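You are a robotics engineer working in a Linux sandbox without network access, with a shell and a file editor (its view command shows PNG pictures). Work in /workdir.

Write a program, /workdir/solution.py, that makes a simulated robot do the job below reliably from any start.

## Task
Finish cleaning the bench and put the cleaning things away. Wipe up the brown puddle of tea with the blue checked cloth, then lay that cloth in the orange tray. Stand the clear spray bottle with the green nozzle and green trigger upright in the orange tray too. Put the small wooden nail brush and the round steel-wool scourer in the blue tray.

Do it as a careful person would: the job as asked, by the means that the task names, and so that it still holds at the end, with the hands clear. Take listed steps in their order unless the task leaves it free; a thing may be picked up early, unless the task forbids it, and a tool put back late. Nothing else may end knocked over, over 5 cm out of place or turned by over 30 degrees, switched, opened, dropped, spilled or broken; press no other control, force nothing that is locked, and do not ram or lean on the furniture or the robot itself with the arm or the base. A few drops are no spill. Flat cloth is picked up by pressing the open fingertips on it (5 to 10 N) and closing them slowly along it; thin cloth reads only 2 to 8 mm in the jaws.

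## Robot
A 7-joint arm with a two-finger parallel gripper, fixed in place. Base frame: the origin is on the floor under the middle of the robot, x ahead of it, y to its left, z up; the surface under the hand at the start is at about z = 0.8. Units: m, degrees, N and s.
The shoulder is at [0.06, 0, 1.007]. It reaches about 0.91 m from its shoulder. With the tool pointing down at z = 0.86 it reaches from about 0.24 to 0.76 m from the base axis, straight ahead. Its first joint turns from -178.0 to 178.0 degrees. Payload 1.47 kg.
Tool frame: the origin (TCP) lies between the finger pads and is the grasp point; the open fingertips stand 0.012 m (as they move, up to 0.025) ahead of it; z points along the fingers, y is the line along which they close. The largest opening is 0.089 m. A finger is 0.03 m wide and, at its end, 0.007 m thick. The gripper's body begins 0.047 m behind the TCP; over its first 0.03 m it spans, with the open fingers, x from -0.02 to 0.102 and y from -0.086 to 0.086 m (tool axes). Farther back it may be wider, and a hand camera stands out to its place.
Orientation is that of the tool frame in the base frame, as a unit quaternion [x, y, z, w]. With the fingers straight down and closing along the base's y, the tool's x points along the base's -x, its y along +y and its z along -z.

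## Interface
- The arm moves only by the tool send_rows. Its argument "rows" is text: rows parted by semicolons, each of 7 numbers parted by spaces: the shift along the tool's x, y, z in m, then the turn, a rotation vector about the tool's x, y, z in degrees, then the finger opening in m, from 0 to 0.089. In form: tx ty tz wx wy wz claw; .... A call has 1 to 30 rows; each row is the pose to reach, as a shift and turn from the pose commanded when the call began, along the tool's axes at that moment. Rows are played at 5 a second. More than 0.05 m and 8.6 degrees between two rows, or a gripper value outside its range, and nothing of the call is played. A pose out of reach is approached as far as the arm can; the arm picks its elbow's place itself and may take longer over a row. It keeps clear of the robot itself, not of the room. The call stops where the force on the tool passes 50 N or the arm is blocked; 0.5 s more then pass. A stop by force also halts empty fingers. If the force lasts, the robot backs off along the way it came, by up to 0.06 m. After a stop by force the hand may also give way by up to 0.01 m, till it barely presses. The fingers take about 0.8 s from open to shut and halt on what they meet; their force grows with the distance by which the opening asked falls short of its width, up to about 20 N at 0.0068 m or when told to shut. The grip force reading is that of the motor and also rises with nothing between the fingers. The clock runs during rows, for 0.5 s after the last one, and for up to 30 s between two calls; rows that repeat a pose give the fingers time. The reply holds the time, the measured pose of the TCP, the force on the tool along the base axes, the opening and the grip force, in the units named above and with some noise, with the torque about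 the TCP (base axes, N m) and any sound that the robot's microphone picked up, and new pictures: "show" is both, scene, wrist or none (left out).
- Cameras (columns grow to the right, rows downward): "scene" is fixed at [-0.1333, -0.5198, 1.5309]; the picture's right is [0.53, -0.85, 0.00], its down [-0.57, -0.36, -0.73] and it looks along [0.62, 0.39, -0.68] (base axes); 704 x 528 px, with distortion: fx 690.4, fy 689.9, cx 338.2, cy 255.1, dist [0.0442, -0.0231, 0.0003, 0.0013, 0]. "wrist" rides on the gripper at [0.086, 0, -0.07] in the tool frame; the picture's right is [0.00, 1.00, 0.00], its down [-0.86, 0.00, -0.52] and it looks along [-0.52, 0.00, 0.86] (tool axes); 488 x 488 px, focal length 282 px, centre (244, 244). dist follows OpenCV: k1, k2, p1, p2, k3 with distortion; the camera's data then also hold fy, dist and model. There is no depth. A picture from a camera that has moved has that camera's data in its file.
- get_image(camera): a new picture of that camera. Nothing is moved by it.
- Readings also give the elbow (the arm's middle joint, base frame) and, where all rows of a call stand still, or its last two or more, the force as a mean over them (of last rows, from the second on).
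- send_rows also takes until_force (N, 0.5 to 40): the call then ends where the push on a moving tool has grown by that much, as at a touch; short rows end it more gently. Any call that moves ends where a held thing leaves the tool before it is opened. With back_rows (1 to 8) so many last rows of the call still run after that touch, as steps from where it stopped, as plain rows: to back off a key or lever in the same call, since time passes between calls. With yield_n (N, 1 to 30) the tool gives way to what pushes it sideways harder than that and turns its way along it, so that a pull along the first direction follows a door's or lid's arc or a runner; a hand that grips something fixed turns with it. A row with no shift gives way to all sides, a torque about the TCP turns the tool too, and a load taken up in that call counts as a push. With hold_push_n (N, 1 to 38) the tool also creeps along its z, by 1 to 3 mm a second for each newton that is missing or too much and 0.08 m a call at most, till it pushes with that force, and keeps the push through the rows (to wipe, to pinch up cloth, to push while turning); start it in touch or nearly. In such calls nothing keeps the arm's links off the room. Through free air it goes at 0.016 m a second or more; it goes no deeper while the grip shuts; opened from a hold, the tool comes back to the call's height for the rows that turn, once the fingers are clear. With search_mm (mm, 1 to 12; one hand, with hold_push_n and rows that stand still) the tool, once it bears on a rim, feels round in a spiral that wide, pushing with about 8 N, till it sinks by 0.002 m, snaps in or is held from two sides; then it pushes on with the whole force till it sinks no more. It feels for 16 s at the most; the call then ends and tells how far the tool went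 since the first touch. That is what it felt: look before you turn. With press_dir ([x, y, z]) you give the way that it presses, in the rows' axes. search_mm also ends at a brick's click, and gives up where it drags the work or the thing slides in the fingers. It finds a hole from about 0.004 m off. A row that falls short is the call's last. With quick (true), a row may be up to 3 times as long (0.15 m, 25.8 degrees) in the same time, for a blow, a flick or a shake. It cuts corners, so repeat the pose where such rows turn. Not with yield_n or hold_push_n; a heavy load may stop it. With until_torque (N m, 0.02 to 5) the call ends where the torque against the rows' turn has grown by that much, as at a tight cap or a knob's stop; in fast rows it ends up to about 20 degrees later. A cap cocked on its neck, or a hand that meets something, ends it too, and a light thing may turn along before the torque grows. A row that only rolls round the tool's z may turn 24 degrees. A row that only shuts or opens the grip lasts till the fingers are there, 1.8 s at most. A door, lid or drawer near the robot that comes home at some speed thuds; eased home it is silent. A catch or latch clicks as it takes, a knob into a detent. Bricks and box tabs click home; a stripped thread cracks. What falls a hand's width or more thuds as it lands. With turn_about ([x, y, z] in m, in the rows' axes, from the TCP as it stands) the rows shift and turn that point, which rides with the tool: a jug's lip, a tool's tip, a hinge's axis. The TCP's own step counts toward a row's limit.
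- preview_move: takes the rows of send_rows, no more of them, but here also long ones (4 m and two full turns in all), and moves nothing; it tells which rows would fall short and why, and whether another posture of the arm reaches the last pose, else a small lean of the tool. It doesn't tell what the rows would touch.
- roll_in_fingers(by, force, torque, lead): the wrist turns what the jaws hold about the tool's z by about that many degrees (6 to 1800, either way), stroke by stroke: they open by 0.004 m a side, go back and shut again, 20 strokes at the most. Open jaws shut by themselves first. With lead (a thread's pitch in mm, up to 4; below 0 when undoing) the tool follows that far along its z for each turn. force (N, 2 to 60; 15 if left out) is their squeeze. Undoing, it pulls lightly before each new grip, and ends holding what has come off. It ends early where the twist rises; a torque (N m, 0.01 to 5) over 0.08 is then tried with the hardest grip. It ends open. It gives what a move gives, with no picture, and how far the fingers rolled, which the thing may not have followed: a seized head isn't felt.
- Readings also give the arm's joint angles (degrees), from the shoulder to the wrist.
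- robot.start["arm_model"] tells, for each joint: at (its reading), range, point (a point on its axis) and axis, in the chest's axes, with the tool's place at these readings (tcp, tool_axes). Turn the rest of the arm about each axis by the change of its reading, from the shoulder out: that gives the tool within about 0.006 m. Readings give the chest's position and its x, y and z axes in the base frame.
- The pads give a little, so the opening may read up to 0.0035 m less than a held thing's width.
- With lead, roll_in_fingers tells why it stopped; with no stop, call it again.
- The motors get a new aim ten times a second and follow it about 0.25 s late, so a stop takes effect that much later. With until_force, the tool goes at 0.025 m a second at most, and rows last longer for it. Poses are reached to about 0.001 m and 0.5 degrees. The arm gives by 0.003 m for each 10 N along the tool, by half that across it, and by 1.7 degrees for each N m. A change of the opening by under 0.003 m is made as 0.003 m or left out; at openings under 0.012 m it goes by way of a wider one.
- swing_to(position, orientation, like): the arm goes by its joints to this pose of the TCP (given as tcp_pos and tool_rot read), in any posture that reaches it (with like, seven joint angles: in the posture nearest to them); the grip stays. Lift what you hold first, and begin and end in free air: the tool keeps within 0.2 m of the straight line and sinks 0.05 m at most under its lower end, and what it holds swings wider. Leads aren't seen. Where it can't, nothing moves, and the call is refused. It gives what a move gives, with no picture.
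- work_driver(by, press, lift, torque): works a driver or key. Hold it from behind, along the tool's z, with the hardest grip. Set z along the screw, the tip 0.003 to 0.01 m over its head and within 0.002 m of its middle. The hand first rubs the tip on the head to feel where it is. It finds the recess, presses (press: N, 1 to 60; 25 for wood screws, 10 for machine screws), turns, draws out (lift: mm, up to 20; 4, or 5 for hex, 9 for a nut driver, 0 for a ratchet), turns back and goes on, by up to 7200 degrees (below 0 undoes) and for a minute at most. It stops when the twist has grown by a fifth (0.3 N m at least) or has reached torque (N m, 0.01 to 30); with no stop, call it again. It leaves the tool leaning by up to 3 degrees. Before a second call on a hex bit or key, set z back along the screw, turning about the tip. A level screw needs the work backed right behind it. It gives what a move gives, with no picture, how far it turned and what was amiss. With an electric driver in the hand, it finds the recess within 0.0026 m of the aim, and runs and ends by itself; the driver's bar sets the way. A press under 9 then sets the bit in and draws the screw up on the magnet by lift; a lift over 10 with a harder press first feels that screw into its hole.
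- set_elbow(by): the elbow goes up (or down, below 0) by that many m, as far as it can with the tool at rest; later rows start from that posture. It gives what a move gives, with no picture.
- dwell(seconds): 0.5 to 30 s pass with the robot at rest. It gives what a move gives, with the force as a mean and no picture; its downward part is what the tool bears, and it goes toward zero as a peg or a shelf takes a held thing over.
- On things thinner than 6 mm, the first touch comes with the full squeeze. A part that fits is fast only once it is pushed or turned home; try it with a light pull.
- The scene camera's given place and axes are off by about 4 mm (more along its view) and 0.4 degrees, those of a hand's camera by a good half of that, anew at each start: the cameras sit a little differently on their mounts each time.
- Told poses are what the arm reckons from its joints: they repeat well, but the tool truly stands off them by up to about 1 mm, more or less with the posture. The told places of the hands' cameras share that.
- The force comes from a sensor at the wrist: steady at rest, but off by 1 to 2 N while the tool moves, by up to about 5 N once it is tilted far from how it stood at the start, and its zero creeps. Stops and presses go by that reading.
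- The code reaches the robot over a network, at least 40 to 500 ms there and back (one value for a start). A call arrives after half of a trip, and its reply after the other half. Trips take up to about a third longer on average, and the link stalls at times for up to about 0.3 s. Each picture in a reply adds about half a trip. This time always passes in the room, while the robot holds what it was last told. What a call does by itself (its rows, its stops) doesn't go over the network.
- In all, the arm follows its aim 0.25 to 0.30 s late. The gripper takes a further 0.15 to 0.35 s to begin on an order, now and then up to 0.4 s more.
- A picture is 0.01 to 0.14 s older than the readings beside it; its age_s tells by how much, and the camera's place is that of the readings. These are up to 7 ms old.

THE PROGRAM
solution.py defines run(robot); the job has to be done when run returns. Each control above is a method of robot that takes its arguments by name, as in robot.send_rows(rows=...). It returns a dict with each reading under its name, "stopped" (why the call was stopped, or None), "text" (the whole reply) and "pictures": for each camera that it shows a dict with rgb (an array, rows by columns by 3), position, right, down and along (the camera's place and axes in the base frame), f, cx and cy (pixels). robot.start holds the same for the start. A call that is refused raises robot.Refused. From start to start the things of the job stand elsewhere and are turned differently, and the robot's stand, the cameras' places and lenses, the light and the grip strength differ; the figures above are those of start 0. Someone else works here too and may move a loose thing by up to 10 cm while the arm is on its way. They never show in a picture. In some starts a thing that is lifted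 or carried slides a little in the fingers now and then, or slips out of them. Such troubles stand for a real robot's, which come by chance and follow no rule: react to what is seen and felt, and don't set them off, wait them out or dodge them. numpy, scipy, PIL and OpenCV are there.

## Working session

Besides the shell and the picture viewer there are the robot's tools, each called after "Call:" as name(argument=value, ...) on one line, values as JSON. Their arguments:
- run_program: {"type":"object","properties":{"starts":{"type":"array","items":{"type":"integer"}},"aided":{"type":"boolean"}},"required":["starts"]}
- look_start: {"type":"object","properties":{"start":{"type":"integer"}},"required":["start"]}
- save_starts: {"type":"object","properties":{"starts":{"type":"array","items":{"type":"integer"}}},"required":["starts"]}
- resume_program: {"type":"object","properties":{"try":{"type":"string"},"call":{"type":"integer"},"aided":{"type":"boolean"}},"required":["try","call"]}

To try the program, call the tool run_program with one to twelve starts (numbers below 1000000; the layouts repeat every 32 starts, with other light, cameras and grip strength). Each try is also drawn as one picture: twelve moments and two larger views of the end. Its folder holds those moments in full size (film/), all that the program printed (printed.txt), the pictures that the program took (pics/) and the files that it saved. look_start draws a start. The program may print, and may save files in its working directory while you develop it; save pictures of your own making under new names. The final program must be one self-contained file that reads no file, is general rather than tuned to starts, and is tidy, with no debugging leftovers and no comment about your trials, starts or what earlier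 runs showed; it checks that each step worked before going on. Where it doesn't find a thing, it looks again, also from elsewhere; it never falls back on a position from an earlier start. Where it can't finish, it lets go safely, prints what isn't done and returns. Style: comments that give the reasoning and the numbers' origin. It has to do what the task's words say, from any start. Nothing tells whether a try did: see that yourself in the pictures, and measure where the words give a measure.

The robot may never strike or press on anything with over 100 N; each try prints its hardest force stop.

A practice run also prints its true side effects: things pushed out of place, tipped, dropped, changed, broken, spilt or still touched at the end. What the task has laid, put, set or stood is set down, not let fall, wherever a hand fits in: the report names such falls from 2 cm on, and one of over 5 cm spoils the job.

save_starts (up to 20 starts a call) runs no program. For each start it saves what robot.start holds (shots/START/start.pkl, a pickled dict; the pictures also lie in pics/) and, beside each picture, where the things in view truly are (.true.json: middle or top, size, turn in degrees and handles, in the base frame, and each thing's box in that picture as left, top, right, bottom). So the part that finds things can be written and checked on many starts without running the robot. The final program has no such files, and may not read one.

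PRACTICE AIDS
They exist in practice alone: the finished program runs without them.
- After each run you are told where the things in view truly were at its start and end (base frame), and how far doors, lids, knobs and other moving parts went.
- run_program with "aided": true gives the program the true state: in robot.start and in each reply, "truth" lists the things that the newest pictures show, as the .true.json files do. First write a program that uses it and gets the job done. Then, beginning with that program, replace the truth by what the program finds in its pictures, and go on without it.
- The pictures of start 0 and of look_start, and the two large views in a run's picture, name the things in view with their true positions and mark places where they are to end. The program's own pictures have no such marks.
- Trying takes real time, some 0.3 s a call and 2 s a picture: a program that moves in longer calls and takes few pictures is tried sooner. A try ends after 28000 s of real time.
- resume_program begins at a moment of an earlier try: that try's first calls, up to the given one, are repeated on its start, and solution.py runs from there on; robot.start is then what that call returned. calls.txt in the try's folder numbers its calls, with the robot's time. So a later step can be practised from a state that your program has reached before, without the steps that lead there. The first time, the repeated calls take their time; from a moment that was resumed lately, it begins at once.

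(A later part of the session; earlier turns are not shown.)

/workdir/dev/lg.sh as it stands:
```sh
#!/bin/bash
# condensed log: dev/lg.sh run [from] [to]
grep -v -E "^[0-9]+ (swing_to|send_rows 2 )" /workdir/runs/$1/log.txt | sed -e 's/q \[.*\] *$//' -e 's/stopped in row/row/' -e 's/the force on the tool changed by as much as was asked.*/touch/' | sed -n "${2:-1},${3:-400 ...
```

```bash
cd /workdir; grep -c "preview" runs/027*/log.txt; grep -v swing_to runs/027_start48/log.txt | awk '/== take brush/{f=1} f' | grep -v "image wrist" | awk '/preview/{n++; if(n>1 && n%12) next} 1' | head -34 | cut -c1-200; grep -h -E "^== set_down|> route|> lower" runs/027*/log.txt | grep -A1 "== set_down" | grep route | awk '{printf "%s ",$(NF-1)}'; grep -B12 "lower  0.02" runs/027*/log.txt | grep -E "set_down|lower" | cut -c1-80
```

```text
runs/027_start117/log.txt:0
runs/027_start124/log.txt:0
runs/027_start46/log.txt:0
runs/027_start47/log.txt:0
runs/027_start48/log.txt:28
runs/027_start49/log.txt:0
runs/027_start50/log.txt:0
runs/027_start51/log.txt:0
runs/027_start52/log.txt:0
runs/027_start92/log.txt:0
== take brush
136 send_rows 2  t 281.6 p [0.4801, -0.3203, 1.2197] F [0.2, 0.1, 1.0] gap 0.0883 q [-36, -10, -1, 98, 0, 62, 1]  
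  > find brush Thing(0.552 -0.374 y55 s1.00) 0.1s
  > approaches  App([   0.554   -0.372    0.831 -124.738   16.867    0.01 ] hov[ 0.565 -0.356  0.911] cost 0.34 clear 0.059) 2.0s
  > route  n20 z 404 373 343 312 281 250 219 188 157 126 clear 0.058 0.0s
139 send_rows 21  t 289.4 p [0.5635, -0.3545, 0.9112] F [0.0, 0.2, 1.0] gap 0.0576 q [-29, 32, 0, 83, -18, 68, 102]  
141 send_rows 2  t 291.0 p [0.5646, -0.3534, 0.9112] F [0.2, -0.1, 1.2] gap 0.0576 q [-29, 32, -1, 82, -18, 68, 103]  
  > home_in brush App([   0.553   -0.369    0.831 -124.738   16.867    0.01 ] hov[ 0.565 -0.353  0.911] cost 0.34 clear 0.059) 2.1s
142 send_rows 17 {'until_force': 3.0} t 295.2 p [0.5537, -0.3691, 0.8305] F [-0.1, 0.0, 1.2] gap 0.0576 q [-32, 38, 0, 88, -20, 58, 104]  
  > share brush 1.0 0.0s
  > is_in_place brush True 0.0s
144 send_rows 11  t 299.3 p [0.5538, -0.3691, 0.8306] F [-0.3, 0.1, 1.1] gap 0.0355 q [-32, 37, 0, 88, -20, 57, 105]  
145 send_rows 4  t 300.9 p [0.5565, -0.3647, 0.8567] F [0.1, 0.0, 0.3] gap 0.0355 q [-31, 35, 0, 87, -19, 60, 104]  
  > approaches  App([ 0.795 -0.042  0.836 58.25  17.582 -5.386] hov[ 0.786 -0.05   0.937] cost 1.26 clear 0.014) 7.9s
== set_down brush
146 preview would fall short: row 10, 11, 12, 13, 14, 15, 16 (row 10: joint 7 at its end (1 is at the shoulder); short by 
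157 preview would fall short: row 10, 11, 12, 13, 14, 15, 16 (row 10: joint 7 at its end (1 is at the shoulder); short by 
169 preview would fall short: row 10, 11, 12, 13, 14, 15, 16 (row 10: joint 2, 7 at its end (1 is at the shoulder); short 
  > route  n31 z 56 56 56 56 57 57 79 119 143 140 137 clear 0.014 2.9s
174 send_rows 28  t 325.1 p [0.5398, -0.2859, 0.8569] F [0.4, -0.1, -0.2] gap 0.0355 q [-80, 26, 48, 118, -8, 34, -61]  
175 send_rows 20  t 330.1 p [0.7867, -0.0492, 0.9348] F [0.9, -0.4, -0.3] gap 0.0355 q [-29, 54, 43, 57, -23, 65, -55]  
  > share blue 0.8776275820848418 0.0s
  > is_in_place blue True 0.0s
177 send_rows 14 {'until_force': 2.0} t 334.1 p [0.7921, -0.045, 0.8664] F [0.5, 0.0, -0.3] gap 0.0355 q [-30, 59, 43, 62, -26, 57, -54]  
178 send_rows 16 {'until_force': 2.0} t 337.3 p [0.7947, -0.0424, 0.8365] F [0.9, 0.0, 0.5] gap 0.0355 q [-29, 61, 42, 62, -27, 54, -53] STOP stopped in row 12: the force on the tool changed by as muc
  > lower  0.0005820199706446649 0.0s
179 send_rows 9  t 340.3 p [0.7951, -0.0427, 0.8365] F [0.5, 0.0, 0.2] gap 0.0517 q [-29, 61, 42, 62, -27, 54, -54]  
180 send_rows 10  t 343.1 p [0.7853, -0.0503, 0.9374] F [0.5, -0.2, 0.3] gap 0.0517 q [-30, 54, 44, 58, -23, 64, -55]  
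== put_away brush
  > route  n18 z 139 141 180 228 259 285 312 338 377 clear 0.023 1.0s
182 send_rows 27  t 350.4 p [0.5792, -0.0356, 1.2003] F [0.7, 0.2, 0.6] gap 0.0517 q [-74, -19, 57, 96, 22, 70, -15]  
184 send_rows 2  t 354.0 p [0.6585, -0.0316, 1.22] F [0.7, 0.2, 0.4] gap 0.0883 q [-4, 4, 1, 82, 0, 63, 0]  
  > find brush Thing(0.799 -0.041 y57 s1.00) 0.1s
== put_away scourer
0.019 0.011 0.009 0.012 0.012 0.012 0.012 0.013 0.014 0.012 0.012 0.018 0.014 0.012 0.012 0.012 0.012 0.012 0.011 0.012 0.012 0.012 0.020 0.015 0.011 0.012 0.012 -0.001 0.000 runs/027_start47/log.txt-== set_down brush
runs/027_start47/log.txt:  > lower  0.02447752725627117 0.0s
runs/027_start47/log.txt:  > lower  0.0243069892477068 0.0s
runs/027_start49/log.txt-== set_down brush
runs/027_start49/log.txt:  > lower  0.024062054658099186 0.0s
runs/027_start49/log.txt:  > lower  0.027069040343040696 0.0s
```

```bash
cd /workdir; dev/lg.sh 027_start49 | awk '/== set_down brush/{f=1} f' | grep -v -E "image wrist|share|is_in_place" | head -48 | cut -c1-165; echo; dev/lg.sh 027_start47 | awk '/== set_down brush/{f=1} f' | grep -v -E "image wrist|share|is_in_place" | head -24 | cut -c1-165
```

```text
== set_down brush
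  > route  n21 z 55 56 57 57 58 78 116 136 138 138 138 clear 0.012 2.0s
144 send_rows 28  t 278.3 p [0.4541, -0.0884, 0.9209] F [-0.6, 0.5, -1.1] gap 0.0339 
145 send_rows 16  t 282.1 p [0.7435, 0.0149, 0.9397] F [0.0, 0.2, -0.8] gap 0.0339 
147 send_rows 15 {'until_force': 2.0} t 285.8 p [0.7455, 0.0158, 0.8672] F [0.1, 0.5, -1.1] gap 0.0339 
148 send_rows 15 {'until_force': 2.0} t 287.2 p [0.7463, 0.0166, 0.8615] F [0.0, 0.3, -1.0] gap 0.0339 q [-8, 49, 15, 65, -9, 65, -50] STOP row 4: touch
  > lower  0.024062054658099186 0.0s
149 send_rows 7  t 289.2 p [0.7439, 0.0152, 0.9394] F [0.1, 0.4, -0.9] gap 0.0339 
  > route  n14 z 138 136 136 136 135 135 135 135 135 137 137 137 137 137 clear 0.014 1.5s
151 send_rows 28  t 296.9 p [0.6814, 0.0079, 0.9366] F [-0.1, 0.1, -1.3] gap 0.0339 
152 send_rows 8  t 299.3 p [0.672, 0.0356, 0.9369] F [-0.5, 0.0, -1.3] gap 0.0339 
154 send_rows 15 {'until_force': 2.0} t 303.0 p [0.6716, 0.0377, 0.8659] F [0.0, 0.2, -1.1] gap 0.0339 
155 send_rows 15 {'until_force': 2.0} t 304.3 p [0.6728, 0.0389, 0.8632] F [0.2, 0.1, 2.8] gap 0.0 q [8, 34, -6, 87, 6, 59, 77] STOP row 4: touch
  > lower  0.027069040343040696 0.0s
156 send_rows 6  t 305.2 p [0.6716, 0.0368, 0.894] F [-0.5, 0.3, -0.4] gap 0.0 q [7, 32, -6, 86, 6, 63, 77] STOP row 3: the held thing left the tool; the commanded p
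!! MISHAP put_away brush row 3: the held thing left the tool; the commanded pose is now the measured one
== let_go 
157 send_rows 8  t 308.8 p [0.6713, 0.0371, 0.8941] F [0.1, 0.3, -0.9] gap 0.0353 
158 send_rows 5  t 310.3 p [0.6718, 0.0344, 0.9539] F [-0.2, 0.6, -0.6] gap 0.0347 
== put_away brush
  > route  n17 z 169 218 269 316 326 335 345 355 400 clear 0.038 0.9s
160 send_rows 28  t 317.5 p [0.6002, 0.0224, 1.1489] F [0.2, 0.0, -0.7] gap 0.0353 
161 send_rows 6  t 319.2 p [0.5781, 0.0288, 1.2004] F [-0.1, 0.1, -0.4] gap 0.0347 
  > find brush Thing(0.675 0.043 y-78 s1.00) 0.1s
  > find blue Thing(0.712 0.065 y90 s0.83) 0.1s
  > approaches  App([ 0.737  0.015  0.834 48.438  3.764  0.356] hov[0.734 0.01  0.915] cost 0.18 clear 0.023) 6.3s
  > approaches  App([ 0.75   0.01   0.834 62.412  8.34   0.021] hov[0.749 0.01  0.935] cost 0.80 clear 0.016) 8.1s
== take brush
  > find brush Thing(0.675 0.043 y-78 s1.00) 0.1s
  > approaches  App([  0.677   0.035   0.83  -77.615  -5.684  -0.986] hov[0.677 0.035 0.91 ] cost 1.21 clear 0.012) 2.3s
  > route  n20 z 395 346 331 319 307 295 273 223 174 130 clear 0.023 1.4s
175 send_rows 28  t 357.2 p [0.6167, 0.0125, 1.092] F [-0.1, 0.3, -0.6] gap 0.0584 
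176 send_rows 10  t 359.8 p [0.6778, 0.0342, 0.9098] F [-0.3, 0.4, -0.5] gap 0.0584 
  > home_in brush App([  0.675   0.038   0.83  -77.615  -5.684  -0.986] hov[0.675 0.038 0.91 ] cost 1.21 clear 0.012) 3.8s
179 send_rows 16 {'until_force': 3.0} t 364.7 p [0.6747, 0.0392, 0.8303] F [0.3, 0.1, -0.4] gap 0.0584 
!! MISHAP put_away brush the brush is no longer where it was
== let_go 
181 send_rows 6  t 366.6 p [0.6769, 0.0335, 0.8905] F [-0.2, 0.4, -0.5] gap 0.0584 
== put_away brush
  > route  n20 z 112 156 200 230 252 274 296 318 341 375 clear 0.034 1.1s
183 send_rows 28  t 373.9 p [0.5889, 0.0193, 1.1407] F [-0.2, 0.6, -0.3] gap 0.0584 
184 send_rows 5  t 375.5 p [0.5791, 0.0278, 1.2002] F [-0.2, 0.3, -0.8] gap 0.0584 
  > find brush Thing(0.675 0.043 y-77 s1.00) 0.1s
== put_away scourer
  > find scourer Thing(0.514 -0.144 y-0 s0.98) 0.0s
  > find blue Thing(0.711 0.065 y90 s0.81) 0.1s
  > approaches  App([ 0.75   0.014  0.834 38.502 10.824  1.516] hov[0.746 0.01  0.915] cost 0.60 clear 0.014) 7.2s
== take scourer

== set_down brush
  > route  n25 z 59 59 65 83 108 129 144 143 141 clear 0.014 2.3s
146 send_rows 28  t 301.3 p [0.4842, -0.361, 0.878] F [-0.6, -0.9, -0.4] gap 0.0127 q [-68, 13, 26, 126, 18, 21, -10] STOP row 15: the held thing left the tool; the 
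!! MISHAP put_away brush row 15: the held thing left the tool; the commanded pose is now the measured one
== let_go 
147 send_rows 8  t 305.0 p [0.4841, -0.3608, 0.8782] F [0.0, -0.3, -0.1] gap 0.048 
148 send_rows 6  t 306.8 p [0.4595, -0.3551, 0.9327] F [0.1, 0.0, -0.2] gap 0.048 
== put_away brush
  > route  n12 z 155 177 200 222 244 266 289 311 333 355 378 400 clear 0.060 0.0s
150 send_rows 13  t 310.2 p [0.4493, -0.345, 1.2002] F [-0.3, -0.1, 0.3] gap 0.048 
  > find brush Thing(0.546 -0.347 y-46 s1.00) FALLEN 0.1s
  > find brush Thing(0.548 -0.348 y-50 s0.94) FALLEN 0.0s
== roll_brush 
== take brush
  > find brush Thing(0.548 -0.348 y-51 s0.97) FALLEN 0.1s
  > approaches  App([  0.548  -0.348   0.848 -51.411   0.326   0.   ] hov[ 0.547 -0.348  0.918] cost 0.02 clear 0.041) 0.8s
  > route  n15 z 400 380 360 340 320 299 279 259 239 219 199 179 159 139 118 clear 0.059 0.0s
161 send_rows 16  t 323.0 p [0.5464, -0.3474, 0.9178] F [-0.2, 0.4, 0.4] gap 0.0576 
  > find brush Thing(0.548 -0.349 y-49 s1.00) FALLEN 0.0s
  > approaches  App([  0.548  -0.349   0.848 -49.197   0.372   0.   ] hov[ 0.548 -0.349  0.918] cost 0.02 clear 0.040) 0.8s
  > route  n10 z 118 118 118 118 118 118 118 118 118 118 clear 0.057 0.0s
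164 send_rows 11  t 327.1 p [0.5474, -0.3487, 0.9184] F [-0.1, 0.5, 0.4] gap 0.0576 
  > home_in brush App([  0.548  -0.349   0.848 -49.197   0.372   0.   ] hov[ 0.548 -0.349  0.918] cost 0.02 clear 0.040) 1.8s
166 send_rows 14 {'until_force': 3.0} t 330.9 p [0.5476, -0.3486, 0.8488] F [-0.3, 0.4, 0.3] gap 0.0576 
```

```bash
cd /workdir; ls; wc -l src/*.py; cat src/a_head.py src/d_move.py
```

```text
dev
pics
runs
shots
solution.py
src
src_v1
start0
view
  119 src/a_head.py
  260 src/b_see.py
   91 src/c_room.py
  270 src/d_move.py
  112 src/e_plan.py
  212 src/f_job.py
  473 src/g_job.py
 1537 total
"""Wipe up the tea, then put the cloth, the spray bottle, the nail brush and the scourer in their trays.

Everything is found with the wrist camera, which is the better calibrated of the two and can be
taken to wherever it sees well.  The file has four parts: seeing (colour maps, and outlines of known
size fitted to them), the room (what the arm must keep clear of), moving (a model of the arm that
tries out poses and paths before they are sent) and the job itself.
Lengths are in m, forces in N and angles in degrees, all in the base frame unless said otherwise.
"""
import contextlib
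import math
from dataclasses import dataclass, replace

import cv2
import numpy as np
from scipy import ndimage, spatial
from scipy.spatial.transform import Rotation

UP = np.array([0.0, 0.0, 1.0])
SHOULDER = np.array([0.06, 0.0])     # from the robot's data
BENCH = 0.8                          # from the robot's data; every set-down is ended by touch
OPEN = 0.089                         # largest opening of the jaws

# The things' measured sizes.
TRAY_OUTER = np.array([0.135, 0.113])      # half length and half width, at the rim
TRAY_INNER = np.array([0.115, 0.093])      # the same at the floor
TRAY_FLOOR = BENCH + 0.004
TRAY_RIM = BENCH + 0.053
SCOURER_RADIUS = 0.037
BOTTLE_RADIUS = 0.04

SLIDE = 0.02                         # how far a thing sinks when it slides in the jaws
CARRY_HEIGHT = SLIDE + 0.005         # of a load over the bench: low, so that a slip is no long fall


class Mishap(Exception):
    """Something did not go as planned; the step is begun again from a fresh look."""


class Lost(Mishap):
    """A thing was not seen from anywhere."""


@dataclass
class Thing:
    """Where something stands: its middle, its turn, and how well the pictures bear that out."""
    xy: np.ndarray
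    yaw: float = 0.0
    score: float = 1.0
    fallen: bool = False
    patch: np.ndarray = None      # the points that a flat thing covers

    def place(self, local, z=0.0):
        """Points given in the thing's own axes, in the base frame."""
        return np.asarray(local) @ spin(self.yaw).T + [*self.xy, z]

    def local(self, points):
        """The x and y of base-frame points in the thing's own axes."""
        return (np.asarray(points)[..., :2] - self.xy) @ spin(self.yaw)[:2, :2]


def spin(yaw):
    """Rotation matrices about the vertical."""
    return Rotation.from_rotvec(np.multiply.outer(yaw, UP), degrees=True).as_matrix()


def ramp(x, low, high):
    """A soft threshold: 0 below low, 1 above high."""
    return np.clip((x - low) / (high - low), 0.0, 1.0)


def norm(v):
    return np.linalg.norm(v, axis=-1)


def wrap(angle, period=360.0):
    return (angle + period / 2) % period - period / 2


def azimuth(xy):
    """The direction of a place as seen from the shoulder."""
    offset = np.asarray(xy)[..., :2] - SHOULDER
    return np.degrees(np.arctan2(offset[..., 1], offset[..., 0]))


def radius(xy):
    return norm(np.asarray(xy)[..., :2] - SHOULDER)


def polar(direction, distance, z):
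    return np.array([*SHOULDER, z]) + distance * spin(direction)[:, 0]


def box_distance(xy, half):
    """Signed distance from a rectangle round the origin: below zero inside."""
    beyond = np.abs(xy) - half
    return norm(np.maximum(beyond, 0.0)) + np.minimum(beyond.max(-1), 0.0)


def grid(centre, half, step, z=0.0):
    """A level square of points, indexed [x, y]."""
    ticks = np.arange(-round(half / step), round(half / step) + 1) * step
    x, y = np.meshgrid(centre[0] + ticks, centre[1] + ticks, indexing="ij")
    return np.stack([x, y, np.full_like(x, z)], -1).astype(np.float32)


def circle(size, z, count):
    return [(size * math.cos(a), size * math.sin(a), z) for a in np.arange(count) * 2 * math.pi / count]


def ball_points(balls, margin):
    """Points on the surface of balls (x, y, z, radius), grown by a margin."""
    ways = circle(1.0, 0.0, 8) + circle(0.7, 0.7, 4) + circle(0.7, -0.7, 4)
    return np.concatenate([balls[:, :3] + (balls[:, 3:] + margin) * way for way in ways])


def fingertip(gap):
    """How far the fingertips stand ahead of the TCP: the fingers swing forward as they close."""
    return float(np.interp(gap, [0.0, 0.03, 0.055, 0.075, OPEN], [0.025, 0.025, 0.022, 0.017, 0.012]))



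# ---------------------------------------------------------------------------------------- moving
# A pose is (x, y, z, yaw, lean, roll) of the TCP.  With all three angles at zero the fingers point
# down and the camera's side of the hand faces +x; lean tips the fingers toward the camera's side.

def frames(poses):
    """The tool's axes, as the columns of a matrix, at each pose."""
    poses = np.asarray(poses, float)
    turns = Rotation.from_euler("ZYX", poses[..., 3:].reshape(-1, 3) * [1, -1, 1], degrees=True)
    return turns.as_matrix().reshape(*poses.shape[:-1], 3, 3) * [1, -1, -1]


def shifted(poses, shift):
    """Poses moved without being turned."""
    return poses + np.concatenate([shift, np.zeros_like(shift)], -1)


def carried(points, poses):
    """Points given in the tool's axes, in the base frame at each pose."""
    return points[:, :3] @ np.swapaxes(frames(poses), -1, -2) + np.asarray(poses)[..., None, :3]


def lowest(balls, poses):
    """The height of the lowest point of balls that ride on the tool."""
    return (carried(balls, poses)[..., 2] - balls[:, 3]).min(-1)


def span(moves):
    """The length of moves, a turn counting as the arc that the camera on its stalk sweeps."""
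    return norm(moves[..., :3]) + np.radians(norm(moves[..., 3:])) * 0.12


def finger_balls(gap):
    tip = fingertip(gap)
    return np.array([(x, side * (gap / 2 + y), tip - back, size) for side in (-1, 1)
                     for y, back, size, xs in ((0.0035, 0.005, 0.005, (-0.0105, -0.0035, 0.0035, 0.0105)),
                                               (0.007, 0.017, 0.008, (-0.008, 0.008)),
                                               (0.007, 0.031, 0.008, (-0.008, 0.008))) for x in xs])


def hand_balls(gap):
    """The whole hand, measured from pictures; all but the fingers has 0.005 m added for safety."""
    knuckle = np.array([0, gap / 2 + 0.009, fingertip(gap) - 0.046, 0.012])
    corner = np.array([0, 0.04 + 0.38 * gap, -0.044 - 0.27 * gap, 0.011])
    root = np.array([0, 0.035, -0.09, 0.011])
    links = [ball * [1, side, 1, 1] for side in (-1, 1)
             for ball in (knuckle, (knuckle + corner) / 2, corner, (corner + root) / 2)]
    body = [(0, y, z, size) for z, size, ys in ((-0.072, 0.028, (-0.025, 0, 0.025)), (-0.1, 0.034, (-0.018, 0.018)),
                                                (-0.13, 0.038, (-0.014, 0.014))) for y in ys]
    flange = [(0, 0, z, 0.041) for z in (-0.165, -0.205, -0.245)] + [(0, -0.05, -0.165, 0.011)]
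    camera = [(0.093, 0, -0.082, 0.02), (0.065, 0, -0.1, 0.014), (-0.042, 0, -0.09, 0.02), (-0.042, 0, -0.108, 0.02)]
    return np.vstack([finger_balls(gap), np.array(links + body + flange + camera) + [0, 0, 0, 0.005]])


@dataclass
class Load:
    """A thing in the jaws: its balls, its middle and its upward axis, all in the tool's axes."""
    balls: np.ndarray
    middle: np.ndarray
    upward: np.ndarray
    slide: float              # how much lower it may come to hang without that being known

    @property
    def envelope(self):
        """Its balls, and the lowest of them once more where a slide would leave them."""
        height = self.balls[:, :3] @ self.upward
        bottom = self.balls[height < height.min() + 0.005]
        return np.vstack([self.balls, bottom - np.append(self.slide * self.upward, 0.0)])

    @classmethod
    def grasped(cls, balls, thing, foot, pose, slide=SLIDE):
        tool = frames(pose)
        inside = (thing.place(balls[:, :3], foot) - pose[:3]) @ tool
        middle = (thing.place([0, 0, balls[:, 2].mean()], foot) - pose[:3]) @ tool
        return cls(np.column_stack([inside, balls[:, 3]]), middle, tool[2], slide)


class Arm:
    """The arm's kinematics, for many postures at once.  Joint angles are in radians here."""

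    # Radii of the balls in `links`, from pictures of the arm, with 0.01 m added for the posture's doubt.
    RADII = np.array([0.042, 0.042, 0.043, 0.043, 0.045, 0.047, 0.05, 0.05, 0.055, 0.06, 0.06, 0.06]) + 0.01

    def __init__(self, start):
        model, chest = start["arm_model"], np.array(start["chest axes"])
        self.points = np.array(model["point"]) @ chest + start["chest position"]
        self.axes = np.array(model["axis"]) @ chest
        self.axes /= norm(self.axes)[:, None]
        self.tcp = np.array(model["tcp"]) @ chest + start["chest position"]
        self.tool = (np.array(model["tool_axes"]) @ chest).T
        self.angles, self.limits = np.radians(model["at"]), np.radians(model["range"])

    def forward(self, joints):
        """A point on each joint's axis, each axis, the TCP and the tool's axes."""
        turn, shift = np.tile(np.eye(3), (len(joints), 1, 1)), np.zeros((len(joints), 3))
        points, axes = [], []
        for point, axis, angle in zip(self.points, self.axes, (joints - self.angles).T[..., None, None]):
            points.append(turn @ point + shift)
            axes.append(turn @ axis)
            cross = np.cross(np.eye(3), axis)
            turn = turn @ (np.eye(3) + np.sin(angle) * cross + (1 - np.cos(angle)) * (cross @ cross))
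            shift = points[-1] - turn @ point
        return np.stack(points, 1), np.stack(axes, 1), turn @ self.tcp + shift, turn @ self.tool

    def follow(self, joints, paths):
        """The postures along paths, with the least joint motion, as the arm's own controller takes them."""
        joints = np.tile(joints, (len(paths), 1))
        postures = []
        for goal, goal_tool in zip(paths[..., :3].swapaxes(0, 1), frames(paths).swapaxes(0, 1)):
            for _ in range(2):
                points, axes, tcp, tool = self.forward(joints)
                jacobian = np.concatenate([np.cross(axes, tcp[:, None] - points), axes], 2)
                error = np.concatenate([goal - tcp, np.cross(tool, goal_tool, axis=1).sum(2) / 2], 1)
                damped = jacobian.swapaxes(1, 2) @ jacobian + 1e-4 * np.eye(6)
                step = (jacobian @ np.linalg.solve(damped, error[..., None]))[..., 0]
                joints = joints + step / np.maximum(1.0, np.abs(step).max(1, keepdims=True) / 0.5)
            postures.append(joints)
        return np.stack(postures, 1)

    def links(self, joints, goals):
        """Ball centres along the arm, and each posture's strain: 0 when easy, 1 or more when barred."""
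        points, axes, tcp, tool = self.forward(joints)
        shoulder, elbow, wrist = points[:, 1], points[:, 3], points[:, 5]
        across, along, aside = axes[:, 3], axes[:, 4], -axes[:, 5]        # the forearm's end lies to one side
        centres = [(wrist + tcp - 0.245 * tool[..., 2]) / 2, wrist, wrist + 0.05 * aside,
                   wrist - 0.05 * along + 0.045 * aside, wrist - 0.1 * along + 0.02 * aside,
                   wrist - 0.15 * along, wrist - 0.2 * along, wrist - 0.25 * along,
                   (wrist - 0.22 * along + elbow) / 2, elbow + 0.045 * across, elbow - 0.045 * across,
                   0.7 * elbow + 0.3 * shoulder - 0.04 * across]
        spare = np.minimum(joints - self.limits[:, 0], self.limits[:, 1] - joints).min(1)
        strain = np.max([ramp(norm(tcp - goals[:, :3]), 0.001, 0.1) * 30,        # falls short
                         ramp(norm(wrist - shoulder), 0.62, 0.65) * 1.25,        # straight at 0.649 m
                         ramp(-np.degrees(joints[:, 5]), -25.0, 10.0) * 2,       # a straight wrist spins
                         ramp(-np.degrees(spare), -15.0, 9.0) * 2,               # a joint's end stop
                         ramp(-radius(goals), -0.25, -0.13) * 2], 0)             # the robot's own column
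        return np.stack(centres, 1), strain


def optimise(cost, low, high, count, given=()):
    """Sample a box, then ever closer round the best samples.  Returns the best samples, best first.

    Only the best of each cell in a grid over the first three axes stays in the race.  That keeps
    second-best regions alive, to be refined and offered too.
    """
    random = np.random.default_rng(0)
    low, high = np.array(low, float), np.array(high, float)
    samples, costs = np.empty((0, len(low))), np.empty(0)
    fresh = np.vstack([*given, random.uniform(low, high, (count, len(low)))])
    for spread in np.geomspace(0.25, 0.015, 12):
        batches = np.array_split(fresh, math.ceil(len(fresh) / 250))        # small ones, to spare the memory
        samples, costs = np.vstack([samples, fresh]), np.concatenate([costs, *map(cost, batches)])
        order = np.argsort(costs)
        cells = np.floor((samples[order] - low) / (high - low + 1e-9) * 12)[:, :3]
        order = order[np.sort(np.unique(cells, axis=0, return_index=True)[1])]
        samples, costs = samples[order], costs[order]
        parents = samples[(len(samples) * random.random(count // 3) ** 4).astype(int)]      # mostly the better ones
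        steps = random.normal(0, spread, parents.shape) * random.random((len(parents), 1))
        fresh = np.clip(parents + steps * (high - low), low, high)
    return samples


def resample(corners, count):
    """Evenly spaced poses along a chain of straight moves, without the first."""
    along = np.concatenate([[0.0], np.cumsum(span(np.diff(corners, axis=0)) + 1e-9)])
    marks = np.linspace(0, along[-1], count + 1)[1:]
    return np.column_stack([np.interp(marks, along, column) for column in corners.T])


class Hand:
    """The real arm: sends poses as rows, and keeps the latest reading and what the jaws hold."""

    def __init__(self, robot):
        self.robot, self.reading = robot, robot.start
        self.opening, self.load = OPEN, None

    @property
    def tool(self):
        return Rotation.from_quat(self.reading["tool_rot"]).as_matrix()

    @property
    def pose(self):
        angles = Rotation.from_matrix(self.tool * [1, -1, -1]).as_euler("ZYX", degrees=True)
        return self.unwound(np.array([*self.reading["tcp_pos"], *(angles * [1, -1, 1])]))

    @property
    def joints(self):
        return np.radians(self.reading["joint angles"])

    @property
    def gap(self):
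        return self.reading["finger_gap"]

    @staticmethod
    def unwound(poses):
        """The yaw is counted from "camera outward", so that no turn runs into the last joint's stop."""
        poses = np.array(poses, float)
        poses[..., 3] = azimuth(poses) + wrap(poses[..., 3] - azimuth(poses))
        return poses

    def encode(self, poses, openings):
        """Poses as the text of rows: shifts and turns from here, in the tool's axes."""
        shifts = (np.array(poses)[:, :3] - self.reading["tcp_pos"]) @ self.tool
        turns = Rotation.from_matrix(self.tool.T @ frames(poses)).as_rotvec(degrees=True)
        return "; ".join(" ".join(f"{value:.5f}" for value in row)
                         for row in np.column_stack([shifts, turns, openings]))

    def can_follow(self, path):
        """The robot's own verdict on a path.  Unlike the model of the arm, it knows the robot's stand."""
        path = path[(len(path) + 1) % 2::2]       # every other pose, to fit in one call
        return "would fall short" not in self.robot.preview_move(rows=self.encode(path, [self.opening] * len(path)))

    def send(self, poses, openings=None, **options):
        """Play poses as one call.  Returns why it was stopped, if it was."""
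        openings = [self.opening] * len(poses) if openings is None else openings
        self.reading = self.robot.send_rows(rows=self.encode(poses, openings), **options)
        self.opening = float(openings[-1])
        if "left the tool" in (self.reading["stopped"] or ""):
            self.load = None
        return self.reading["stopped"]

    def rows(self, corners, step):
        """Rows from here through some poses, at most `step` m and 6 degrees apart."""
        rows = [self.pose]
        for corner in corners:
            move = np.array(corner, float) - rows[-1]
            move[3] = move[3] if abs(wrap(move[3])) > 30 else wrap(move[3])
            count = max(1, math.ceil(norm(move[:3]) / step), math.ceil(np.abs(move[3:]).sum() / 6))
            rows += list(rows[-1] + move * np.arange(1, count + 1)[:, None] / count)
        return rows[1:]

    def move(self, *corners, step=0.04, slack=0.01):
        """Go through free air.  The last row is repeated, so that the arm is at rest for a picture."""
        rows = self.rows(corners, step)
        rows.append(rows[-1])
        for first in range(0, len(rows), 28):
            if self.send(rows[first:first + 28]):
                raise Mishap(self.reading["stopped"])
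        if norm(self.pose[:3] - rows[-1][:3]) > slack:
            raise Mishap("the arm fell short of its pose")

    def feel(self, goal, force, step=0.005):
        """Go slowly toward a pose.  Returns whether something was touched on the way."""
        rows = self.rows([goal], step)
        for first in range(0, len(rows), 30):
            stopped = self.send(rows[first:first + 30], until_force=force)
            if stopped and "force" not in stopped:
                raise Mishap(stopped)
            if stopped:
                return True
        return False

    def grip(self, opening, rows, **options):
        """Work the jaws evenly over so many rows, and give them three more to arrive."""
        openings = [*np.linspace(min(self.gap, OPEN), opening, rows + 1)[1:], *[opening] * 3]
        return self.send([self.pose] * len(openings), openings, **options)

    def swing(self, pose):
        """Go by the joints, high above everything, into the posture with the elbow straight up."""
        like = [float(azimuth(pose)), -10.0, 0.0, 85.0, 0.0, 75.0, float(azimuth(pose) - pose[3])]
        try:
            self.reading = self.robot.swing_to(position=[float(v) for v in pose[:3]], like=like,
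                                               orientation=Rotation.from_matrix(frames(pose)).as_quat().tolist())
        except self.robot.Refused:
            pass            # rows reach the same pose, in a less tidy posture
        self.move(pose, slack=math.inf)      # a picture carries its camera's place, so near enough will do

    def look(self):
        picture = self.robot.get_image(camera="wrist")["pictures"]["wrist"]
        return View(picture, self.pose[:3], self.tool, self.gap, self.load)
```

```bash
cd /workdir; cat src/f_job.py
```

```text
# ---------------------------------------------------------------------------------- looking round

@dataclass
class Kind:
    """How one of the solid things is found and handled."""
    outlines: tuple       # as seen from afar: upright, and fallen over
    near: Outline         # upright, as seen from the hover pose
    balls: np.ndarray
    tray: str
    opening: float        # of the jaws as they come down round it: 0.015 to 0.033 more than its width
    widest: float         # the greatest reading of the jaws that hold it
    release: float        # the opening that frees it
    slide: float = SLIDE


KINDS = {
    # taken by the flat sides of its head, which read 0.027
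    "bottle": Kind((GREEN_BOTTLE,), GREEN_TOP, BOTTLE_BALLS, "orange", 0.06, 0.04, 0.06),
    # slid to the fingertips, it can also tip and hang by one end
    "brush": Kind((BRUSH, BRUSH_SIDE, BRUSH_UPTURNED), BRUSH, BRUSH_BALLS, "blue", 0.058, 0.045, 0.052, 2 * SLIDE),
    # 0.074 across; the jaws squash it to 0.043
    "scourer": Kind((SCOURER,), SCOURER_NEAR, SCOURER_BALLS, "blue", OPEN, 0.072, 0.085),
}
TRAYS = {"orange": ORANGE_TRAY, "blue": BLUE_TRAY}

# What shows of a thing from close by: a material, the share of it to pass (midway between the shares with the
# thing in its place and 0.04 m off it), points on the thing and, for a tray, points just off its rim.
RIM_MARKS = [rectangle(TRAY_OUTER + margin, TRAY_RIM, 40, 0.037 + margin) for margin in (-0.01, 0.012)]
MARKS = {
    "cloth": ("checks", 0.5, strips(np.linspace(-0.03, 0.03, 15), 0.05, BENCH + 0.008, 15)),
    "bottle": ("green", 0.07, [point for z in (0.198, 0.204, 0.21) for point in circle(0.018, BENCH + z, 16)]),
    "brush": ("brush", 0.65, strips((-0.008, -0.003), 0.04, BENCH + 0.03, 9)),
    "scourer": ("steel", 0.6, circle(0.025, BENCH + 0.025, 16)),
    "orange": ("orange", 0.25, *RIM_MARKS),
    "blue": ("blue", 0.25, *RIM_MARKS),
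}


def overview(xy, aside=0.0):
    """A pose from which the camera looks straight down on a place, or from so many degrees to its side."""
    heading = float(azimuth(xy)) + aside
    return np.array([*polar(heading, np.clip(radius(xy) - 0.09, 0.28, 0.6), HIGH + 0.02), heading, 30.0, 0.0])


class Scout:
    """Takes the camera round the bench and keeps track of where things are."""

    def __init__(self, start, hand, room, planner):
        self.hand, self.room, self.planner = hand, room, planner
        self.things = {}          # where each thing was last seen
        self.spill = None         # the middle of the puddle as first seen
        self.doubted = {}         # where a last look missed each thing
        self.surveys = 0
        camera = start["pictures"]["scene"]       # the fixed camera is aimed at the middle of the work
        position, along = np.array(camera["position"]), np.array(camera["along"])
        self.ahead = float(azimuth(position + along * (BENCH - position[2]) / along[2]))

    def find(self, name, views, centre=SHOULDER, half=1.0):
        """The best fit for a thing within a square, or None."""
        if name == "cloth":
            return self.find_cloth(views, centre, half)
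        outlines = [TRAYS[name]] if name in TRAYS else KINDS[name].outlines
        fits = [outline.find(views, centre, half) for outline in outlines]
        return max(filter(None, fits), key=lambda thing: thing.score, default=None)

    def find_cloth(self, views, centre, half):
        """The largest patch of blue checks that is not part of some blue plastic thing."""
        tray = self.things.get("blue")
        for patch in patches(views, "checks", BENCH + 0.01, centre, half, 0.003, 0.35, 0.02):
            if len(patch) * 0.003 ** 2 < 0.002:       # even bundled, the cloth covers 0.005 m2
                break
            plastic = fuse(views, "blue", np.insert(patch[::4], 2, BENCH + 0.01, 1)[None]).mean() > 0.55
            if not plastic and (tray is None or box_distance(tray.local(patch.mean(0)), TRAY_OUTER) > 0.025):
                _, (length, width), yaw = cv2.minAreaRect(patch.astype(np.float32))
                return Thing(patch.mean(0), wrap(yaw + 90 * (width > length), 180.0), patch=patch)
        return None

    def find_tea(self, views, centre, half, smallest):
        """The patches of tea on the bare bench, the largest first."""
        return [patch for patch in patches(views, "tea", BENCH, centre, half, smallest / 4, 0.4, smallest)
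                if all(box_distance(tray.local(patch.mean(0)), TRAY_OUTER) > 0 for tray in self.room.trays.values())
                and self.room.distance(np.append(patch.mean(0), BENCH + 0.01)) > 0.004]

    def tea_left(self, views):
        """What is left of the puddle, down to specks 5 mm across."""
        return self.find_tea(views, self.spill, 0.16, 0.005)

    def note(self, name, thing):
        """Keep a thing's place, and its shape among what the arm must avoid."""
        self.things[name] = thing
        if name in TRAYS:
            self.room.trays[name] = thing
        elif name in KINDS:
            self.room.balls[name] = standing(KINDS[name].balls, thing, BENCH)

    def note_blue_bottle(self, views):
        """The blue-topped bottle stays where it is, in the blue tray, and has to be worked round."""
        tray = self.things["blue"]
        bottle = BLUE_BOTTLE.find(views, tray.xy, 0.12, lambda p: box_distance(tray.local(p), TRAY_INNER) < -0.025)
        if bottle is not None:
            self.room.balls["blue bottle"] = standing(BOTTLE_BALLS, bottle, TRAY_FLOOR)

    def in_tray(self, name, tray):
        thing, tray = self.things.get(name), self.things.get(tray) or self.locate(tray)
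        if thing is None:
            return False
        if thing.patch is not None:
            return (box_distance(tray.local(thing.patch), TRAY_OUTER) < 0).mean() > 0.95
        return box_distance(tray.local(thing.xy), TRAY_INNER) < -0.01

    def rise(self):
        """Bring the empty hand up clear of everything, and open it."""
        pose = self.hand.pose
        if pose[2] < HIGH - 0.01:
            goal = np.array([*polar(azimuth(pose), np.clip(radius(pose), 0.34, 0.52), HIGH), azimuth(pose), 25.0, 0.0])
            self.hand.move(*self.planner.route(goal, hand_balls(self.hand.gap))[0], slack=0.05)
        self.hand.opening = OPEN

    def look_from(self, pose):
        self.rise()
        self.hand.swing(pose)
        return self.hand.look()

    def arc(self, directions, distance, z, lean):
        return [self.look_from(np.array([*polar(a, distance, z), a, lean, 0.0])) for a in self.ahead + directions]

    def survey(self):
        """Look the bench over from a near and a far arc, find everything, and map the clutter.

        A view is 80 degrees wide, so each place shows in several.  Each further survey is wider and
        stands between the places of the last.
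        """
        if self.surveys == 0 and self.hand.pose[2] < HIGH:      # nothing is mapped yet: straight up is the safe way
            self.hand.move(shifted(self.hand.pose, (HIGH + 0.02 - self.hand.pose[2]) * UP), slack=0.03)
        wider = 12.0 * (self.surveys % 3)
        self.surveys += 1
        views = self.arc(np.linspace(-50 - wider, 70 + wider, 5), 0.36, 1.3, 28)
        ends = [self.find(name, views) for name in ("orange", "bottle", "brush", "scourer")]
        if all(ends) and self.surveys == 1:
            directions = [azimuth(thing.xy) for thing in ends]
            self.ahead = (min(directions) + max(directions)) / 2
        views += self.arc(np.array([70 + wider]), 0.33, 1.3, 28)
        views += self.arc(np.linspace(50 + wider, -45 - wider, 7), 0.5, 1.4, 42)
        for name in (*TRAYS, *KINDS, "cloth"):
            thing = self.find(name, views)
            if thing is not None:
                self.note(name, thing)
            elif name not in TRAYS:
                self.things.pop(name, None)
                self.room.balls.pop(name, None)
        if "blue" in self.things:
            self.note_blue_bottle(views)
        self.room.field = None
        tea = self.find_tea(views, SHOULDER, 0.9, 0.012)[:1]
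        if tea and self.spill is None:
            self.spill = tea[0].mean(0)
        self.room.map_clutter(views, tea + ([self.things["cloth"].patch] if "cloth" in self.things else []))

    def look_near(self, name):
        """Look for a thing from above where it was last seen, then from either side of that."""
        last, views = self.things[name].xy, []
        for aside in (0, 14, -14):
            views.append(self.look_from(overview(last, aside)))
            thing = self.find(name, views[-1:], last, 0.25)
            if thing is not None and norm(thing.xy - last) > 0.04:      # it has moved: make sure from right above
                thing = self.find(name, [self.look_from(overview(thing.xy))], thing.xy, 0.1)
            if thing is not None:
                return thing
        return self.find(name, views, last, 0.25)

    def locate(self, name):
        """Where a thing is now.  If it is not near its last place, the whole bench is searched again."""
        thing = self.look_near(name) if name in self.things else None
        if thing is None:
            self.survey()
            if name not in self.things:
                raise Lost(f"the {name} is nowhere to be seen")
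            thing = self.look_near(name) or self.things[name]
        self.note(name, thing)
        return thing

    def look_into(self, name, aside):
        """Two views into a tray, from either side; they also fix the tray's place anew."""
        last = (self.things.get(name) or self.locate(name)).xy
        views = [self.look_from(overview(last, side * aside)) for side in (-1, 1)]
        self.note(name, self.find(name, views, last, 0.2) or self.locate(name))
        return views

    def free_floor(self):
        """Look into the orange tray.  Returns a function: how far points are from the cloths in it."""
        views = self.look_into("orange", 15)
        tray, step = self.things["orange"], 0.002
        cells = grid((0, 0), TRAY_INNER[0], step)
        fabric = cv2.GaussianBlur(fuse(views, "fabric", tray.place(cells, TRAY_FLOOR + 0.008)), (0, 0), 2) > 0.5
        fabric = ndimage.binary_opening(fabric & (box_distance(cells[..., :2], TRAY_INNER) < 0), disc(7))
        fabric[0, 0] = True         # a corner outside the floor, for a tray with no cloth in it
        field = (ndimage.distance_transform_edt(~fabric) - ndimage.distance_transform_edt(fabric)) * step
        return lambda points: ndimage.map_coordinates(
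            field, np.moveaxis((tray.local(points) - cells[0, 0, :2]) / step, -1, 0), order=1, mode="nearest")

    def is_in_place(self, name):
        """A last look from close by, since a thing may have been moved while the hand was on its way.

        A doubt is raised only once for a place: what is then found there again has not moved.
        """
        thing, (material, least, *points) = self.things[name], MARKS[name]
        if self.hand.look().share(material, *(thing.place(part) for part in points)) > least:
            return True
        doubted, self.doubted[name] = self.doubted.get(name, math.inf), thing.xy
        return norm(thing.xy - doubted) < 0.012
```

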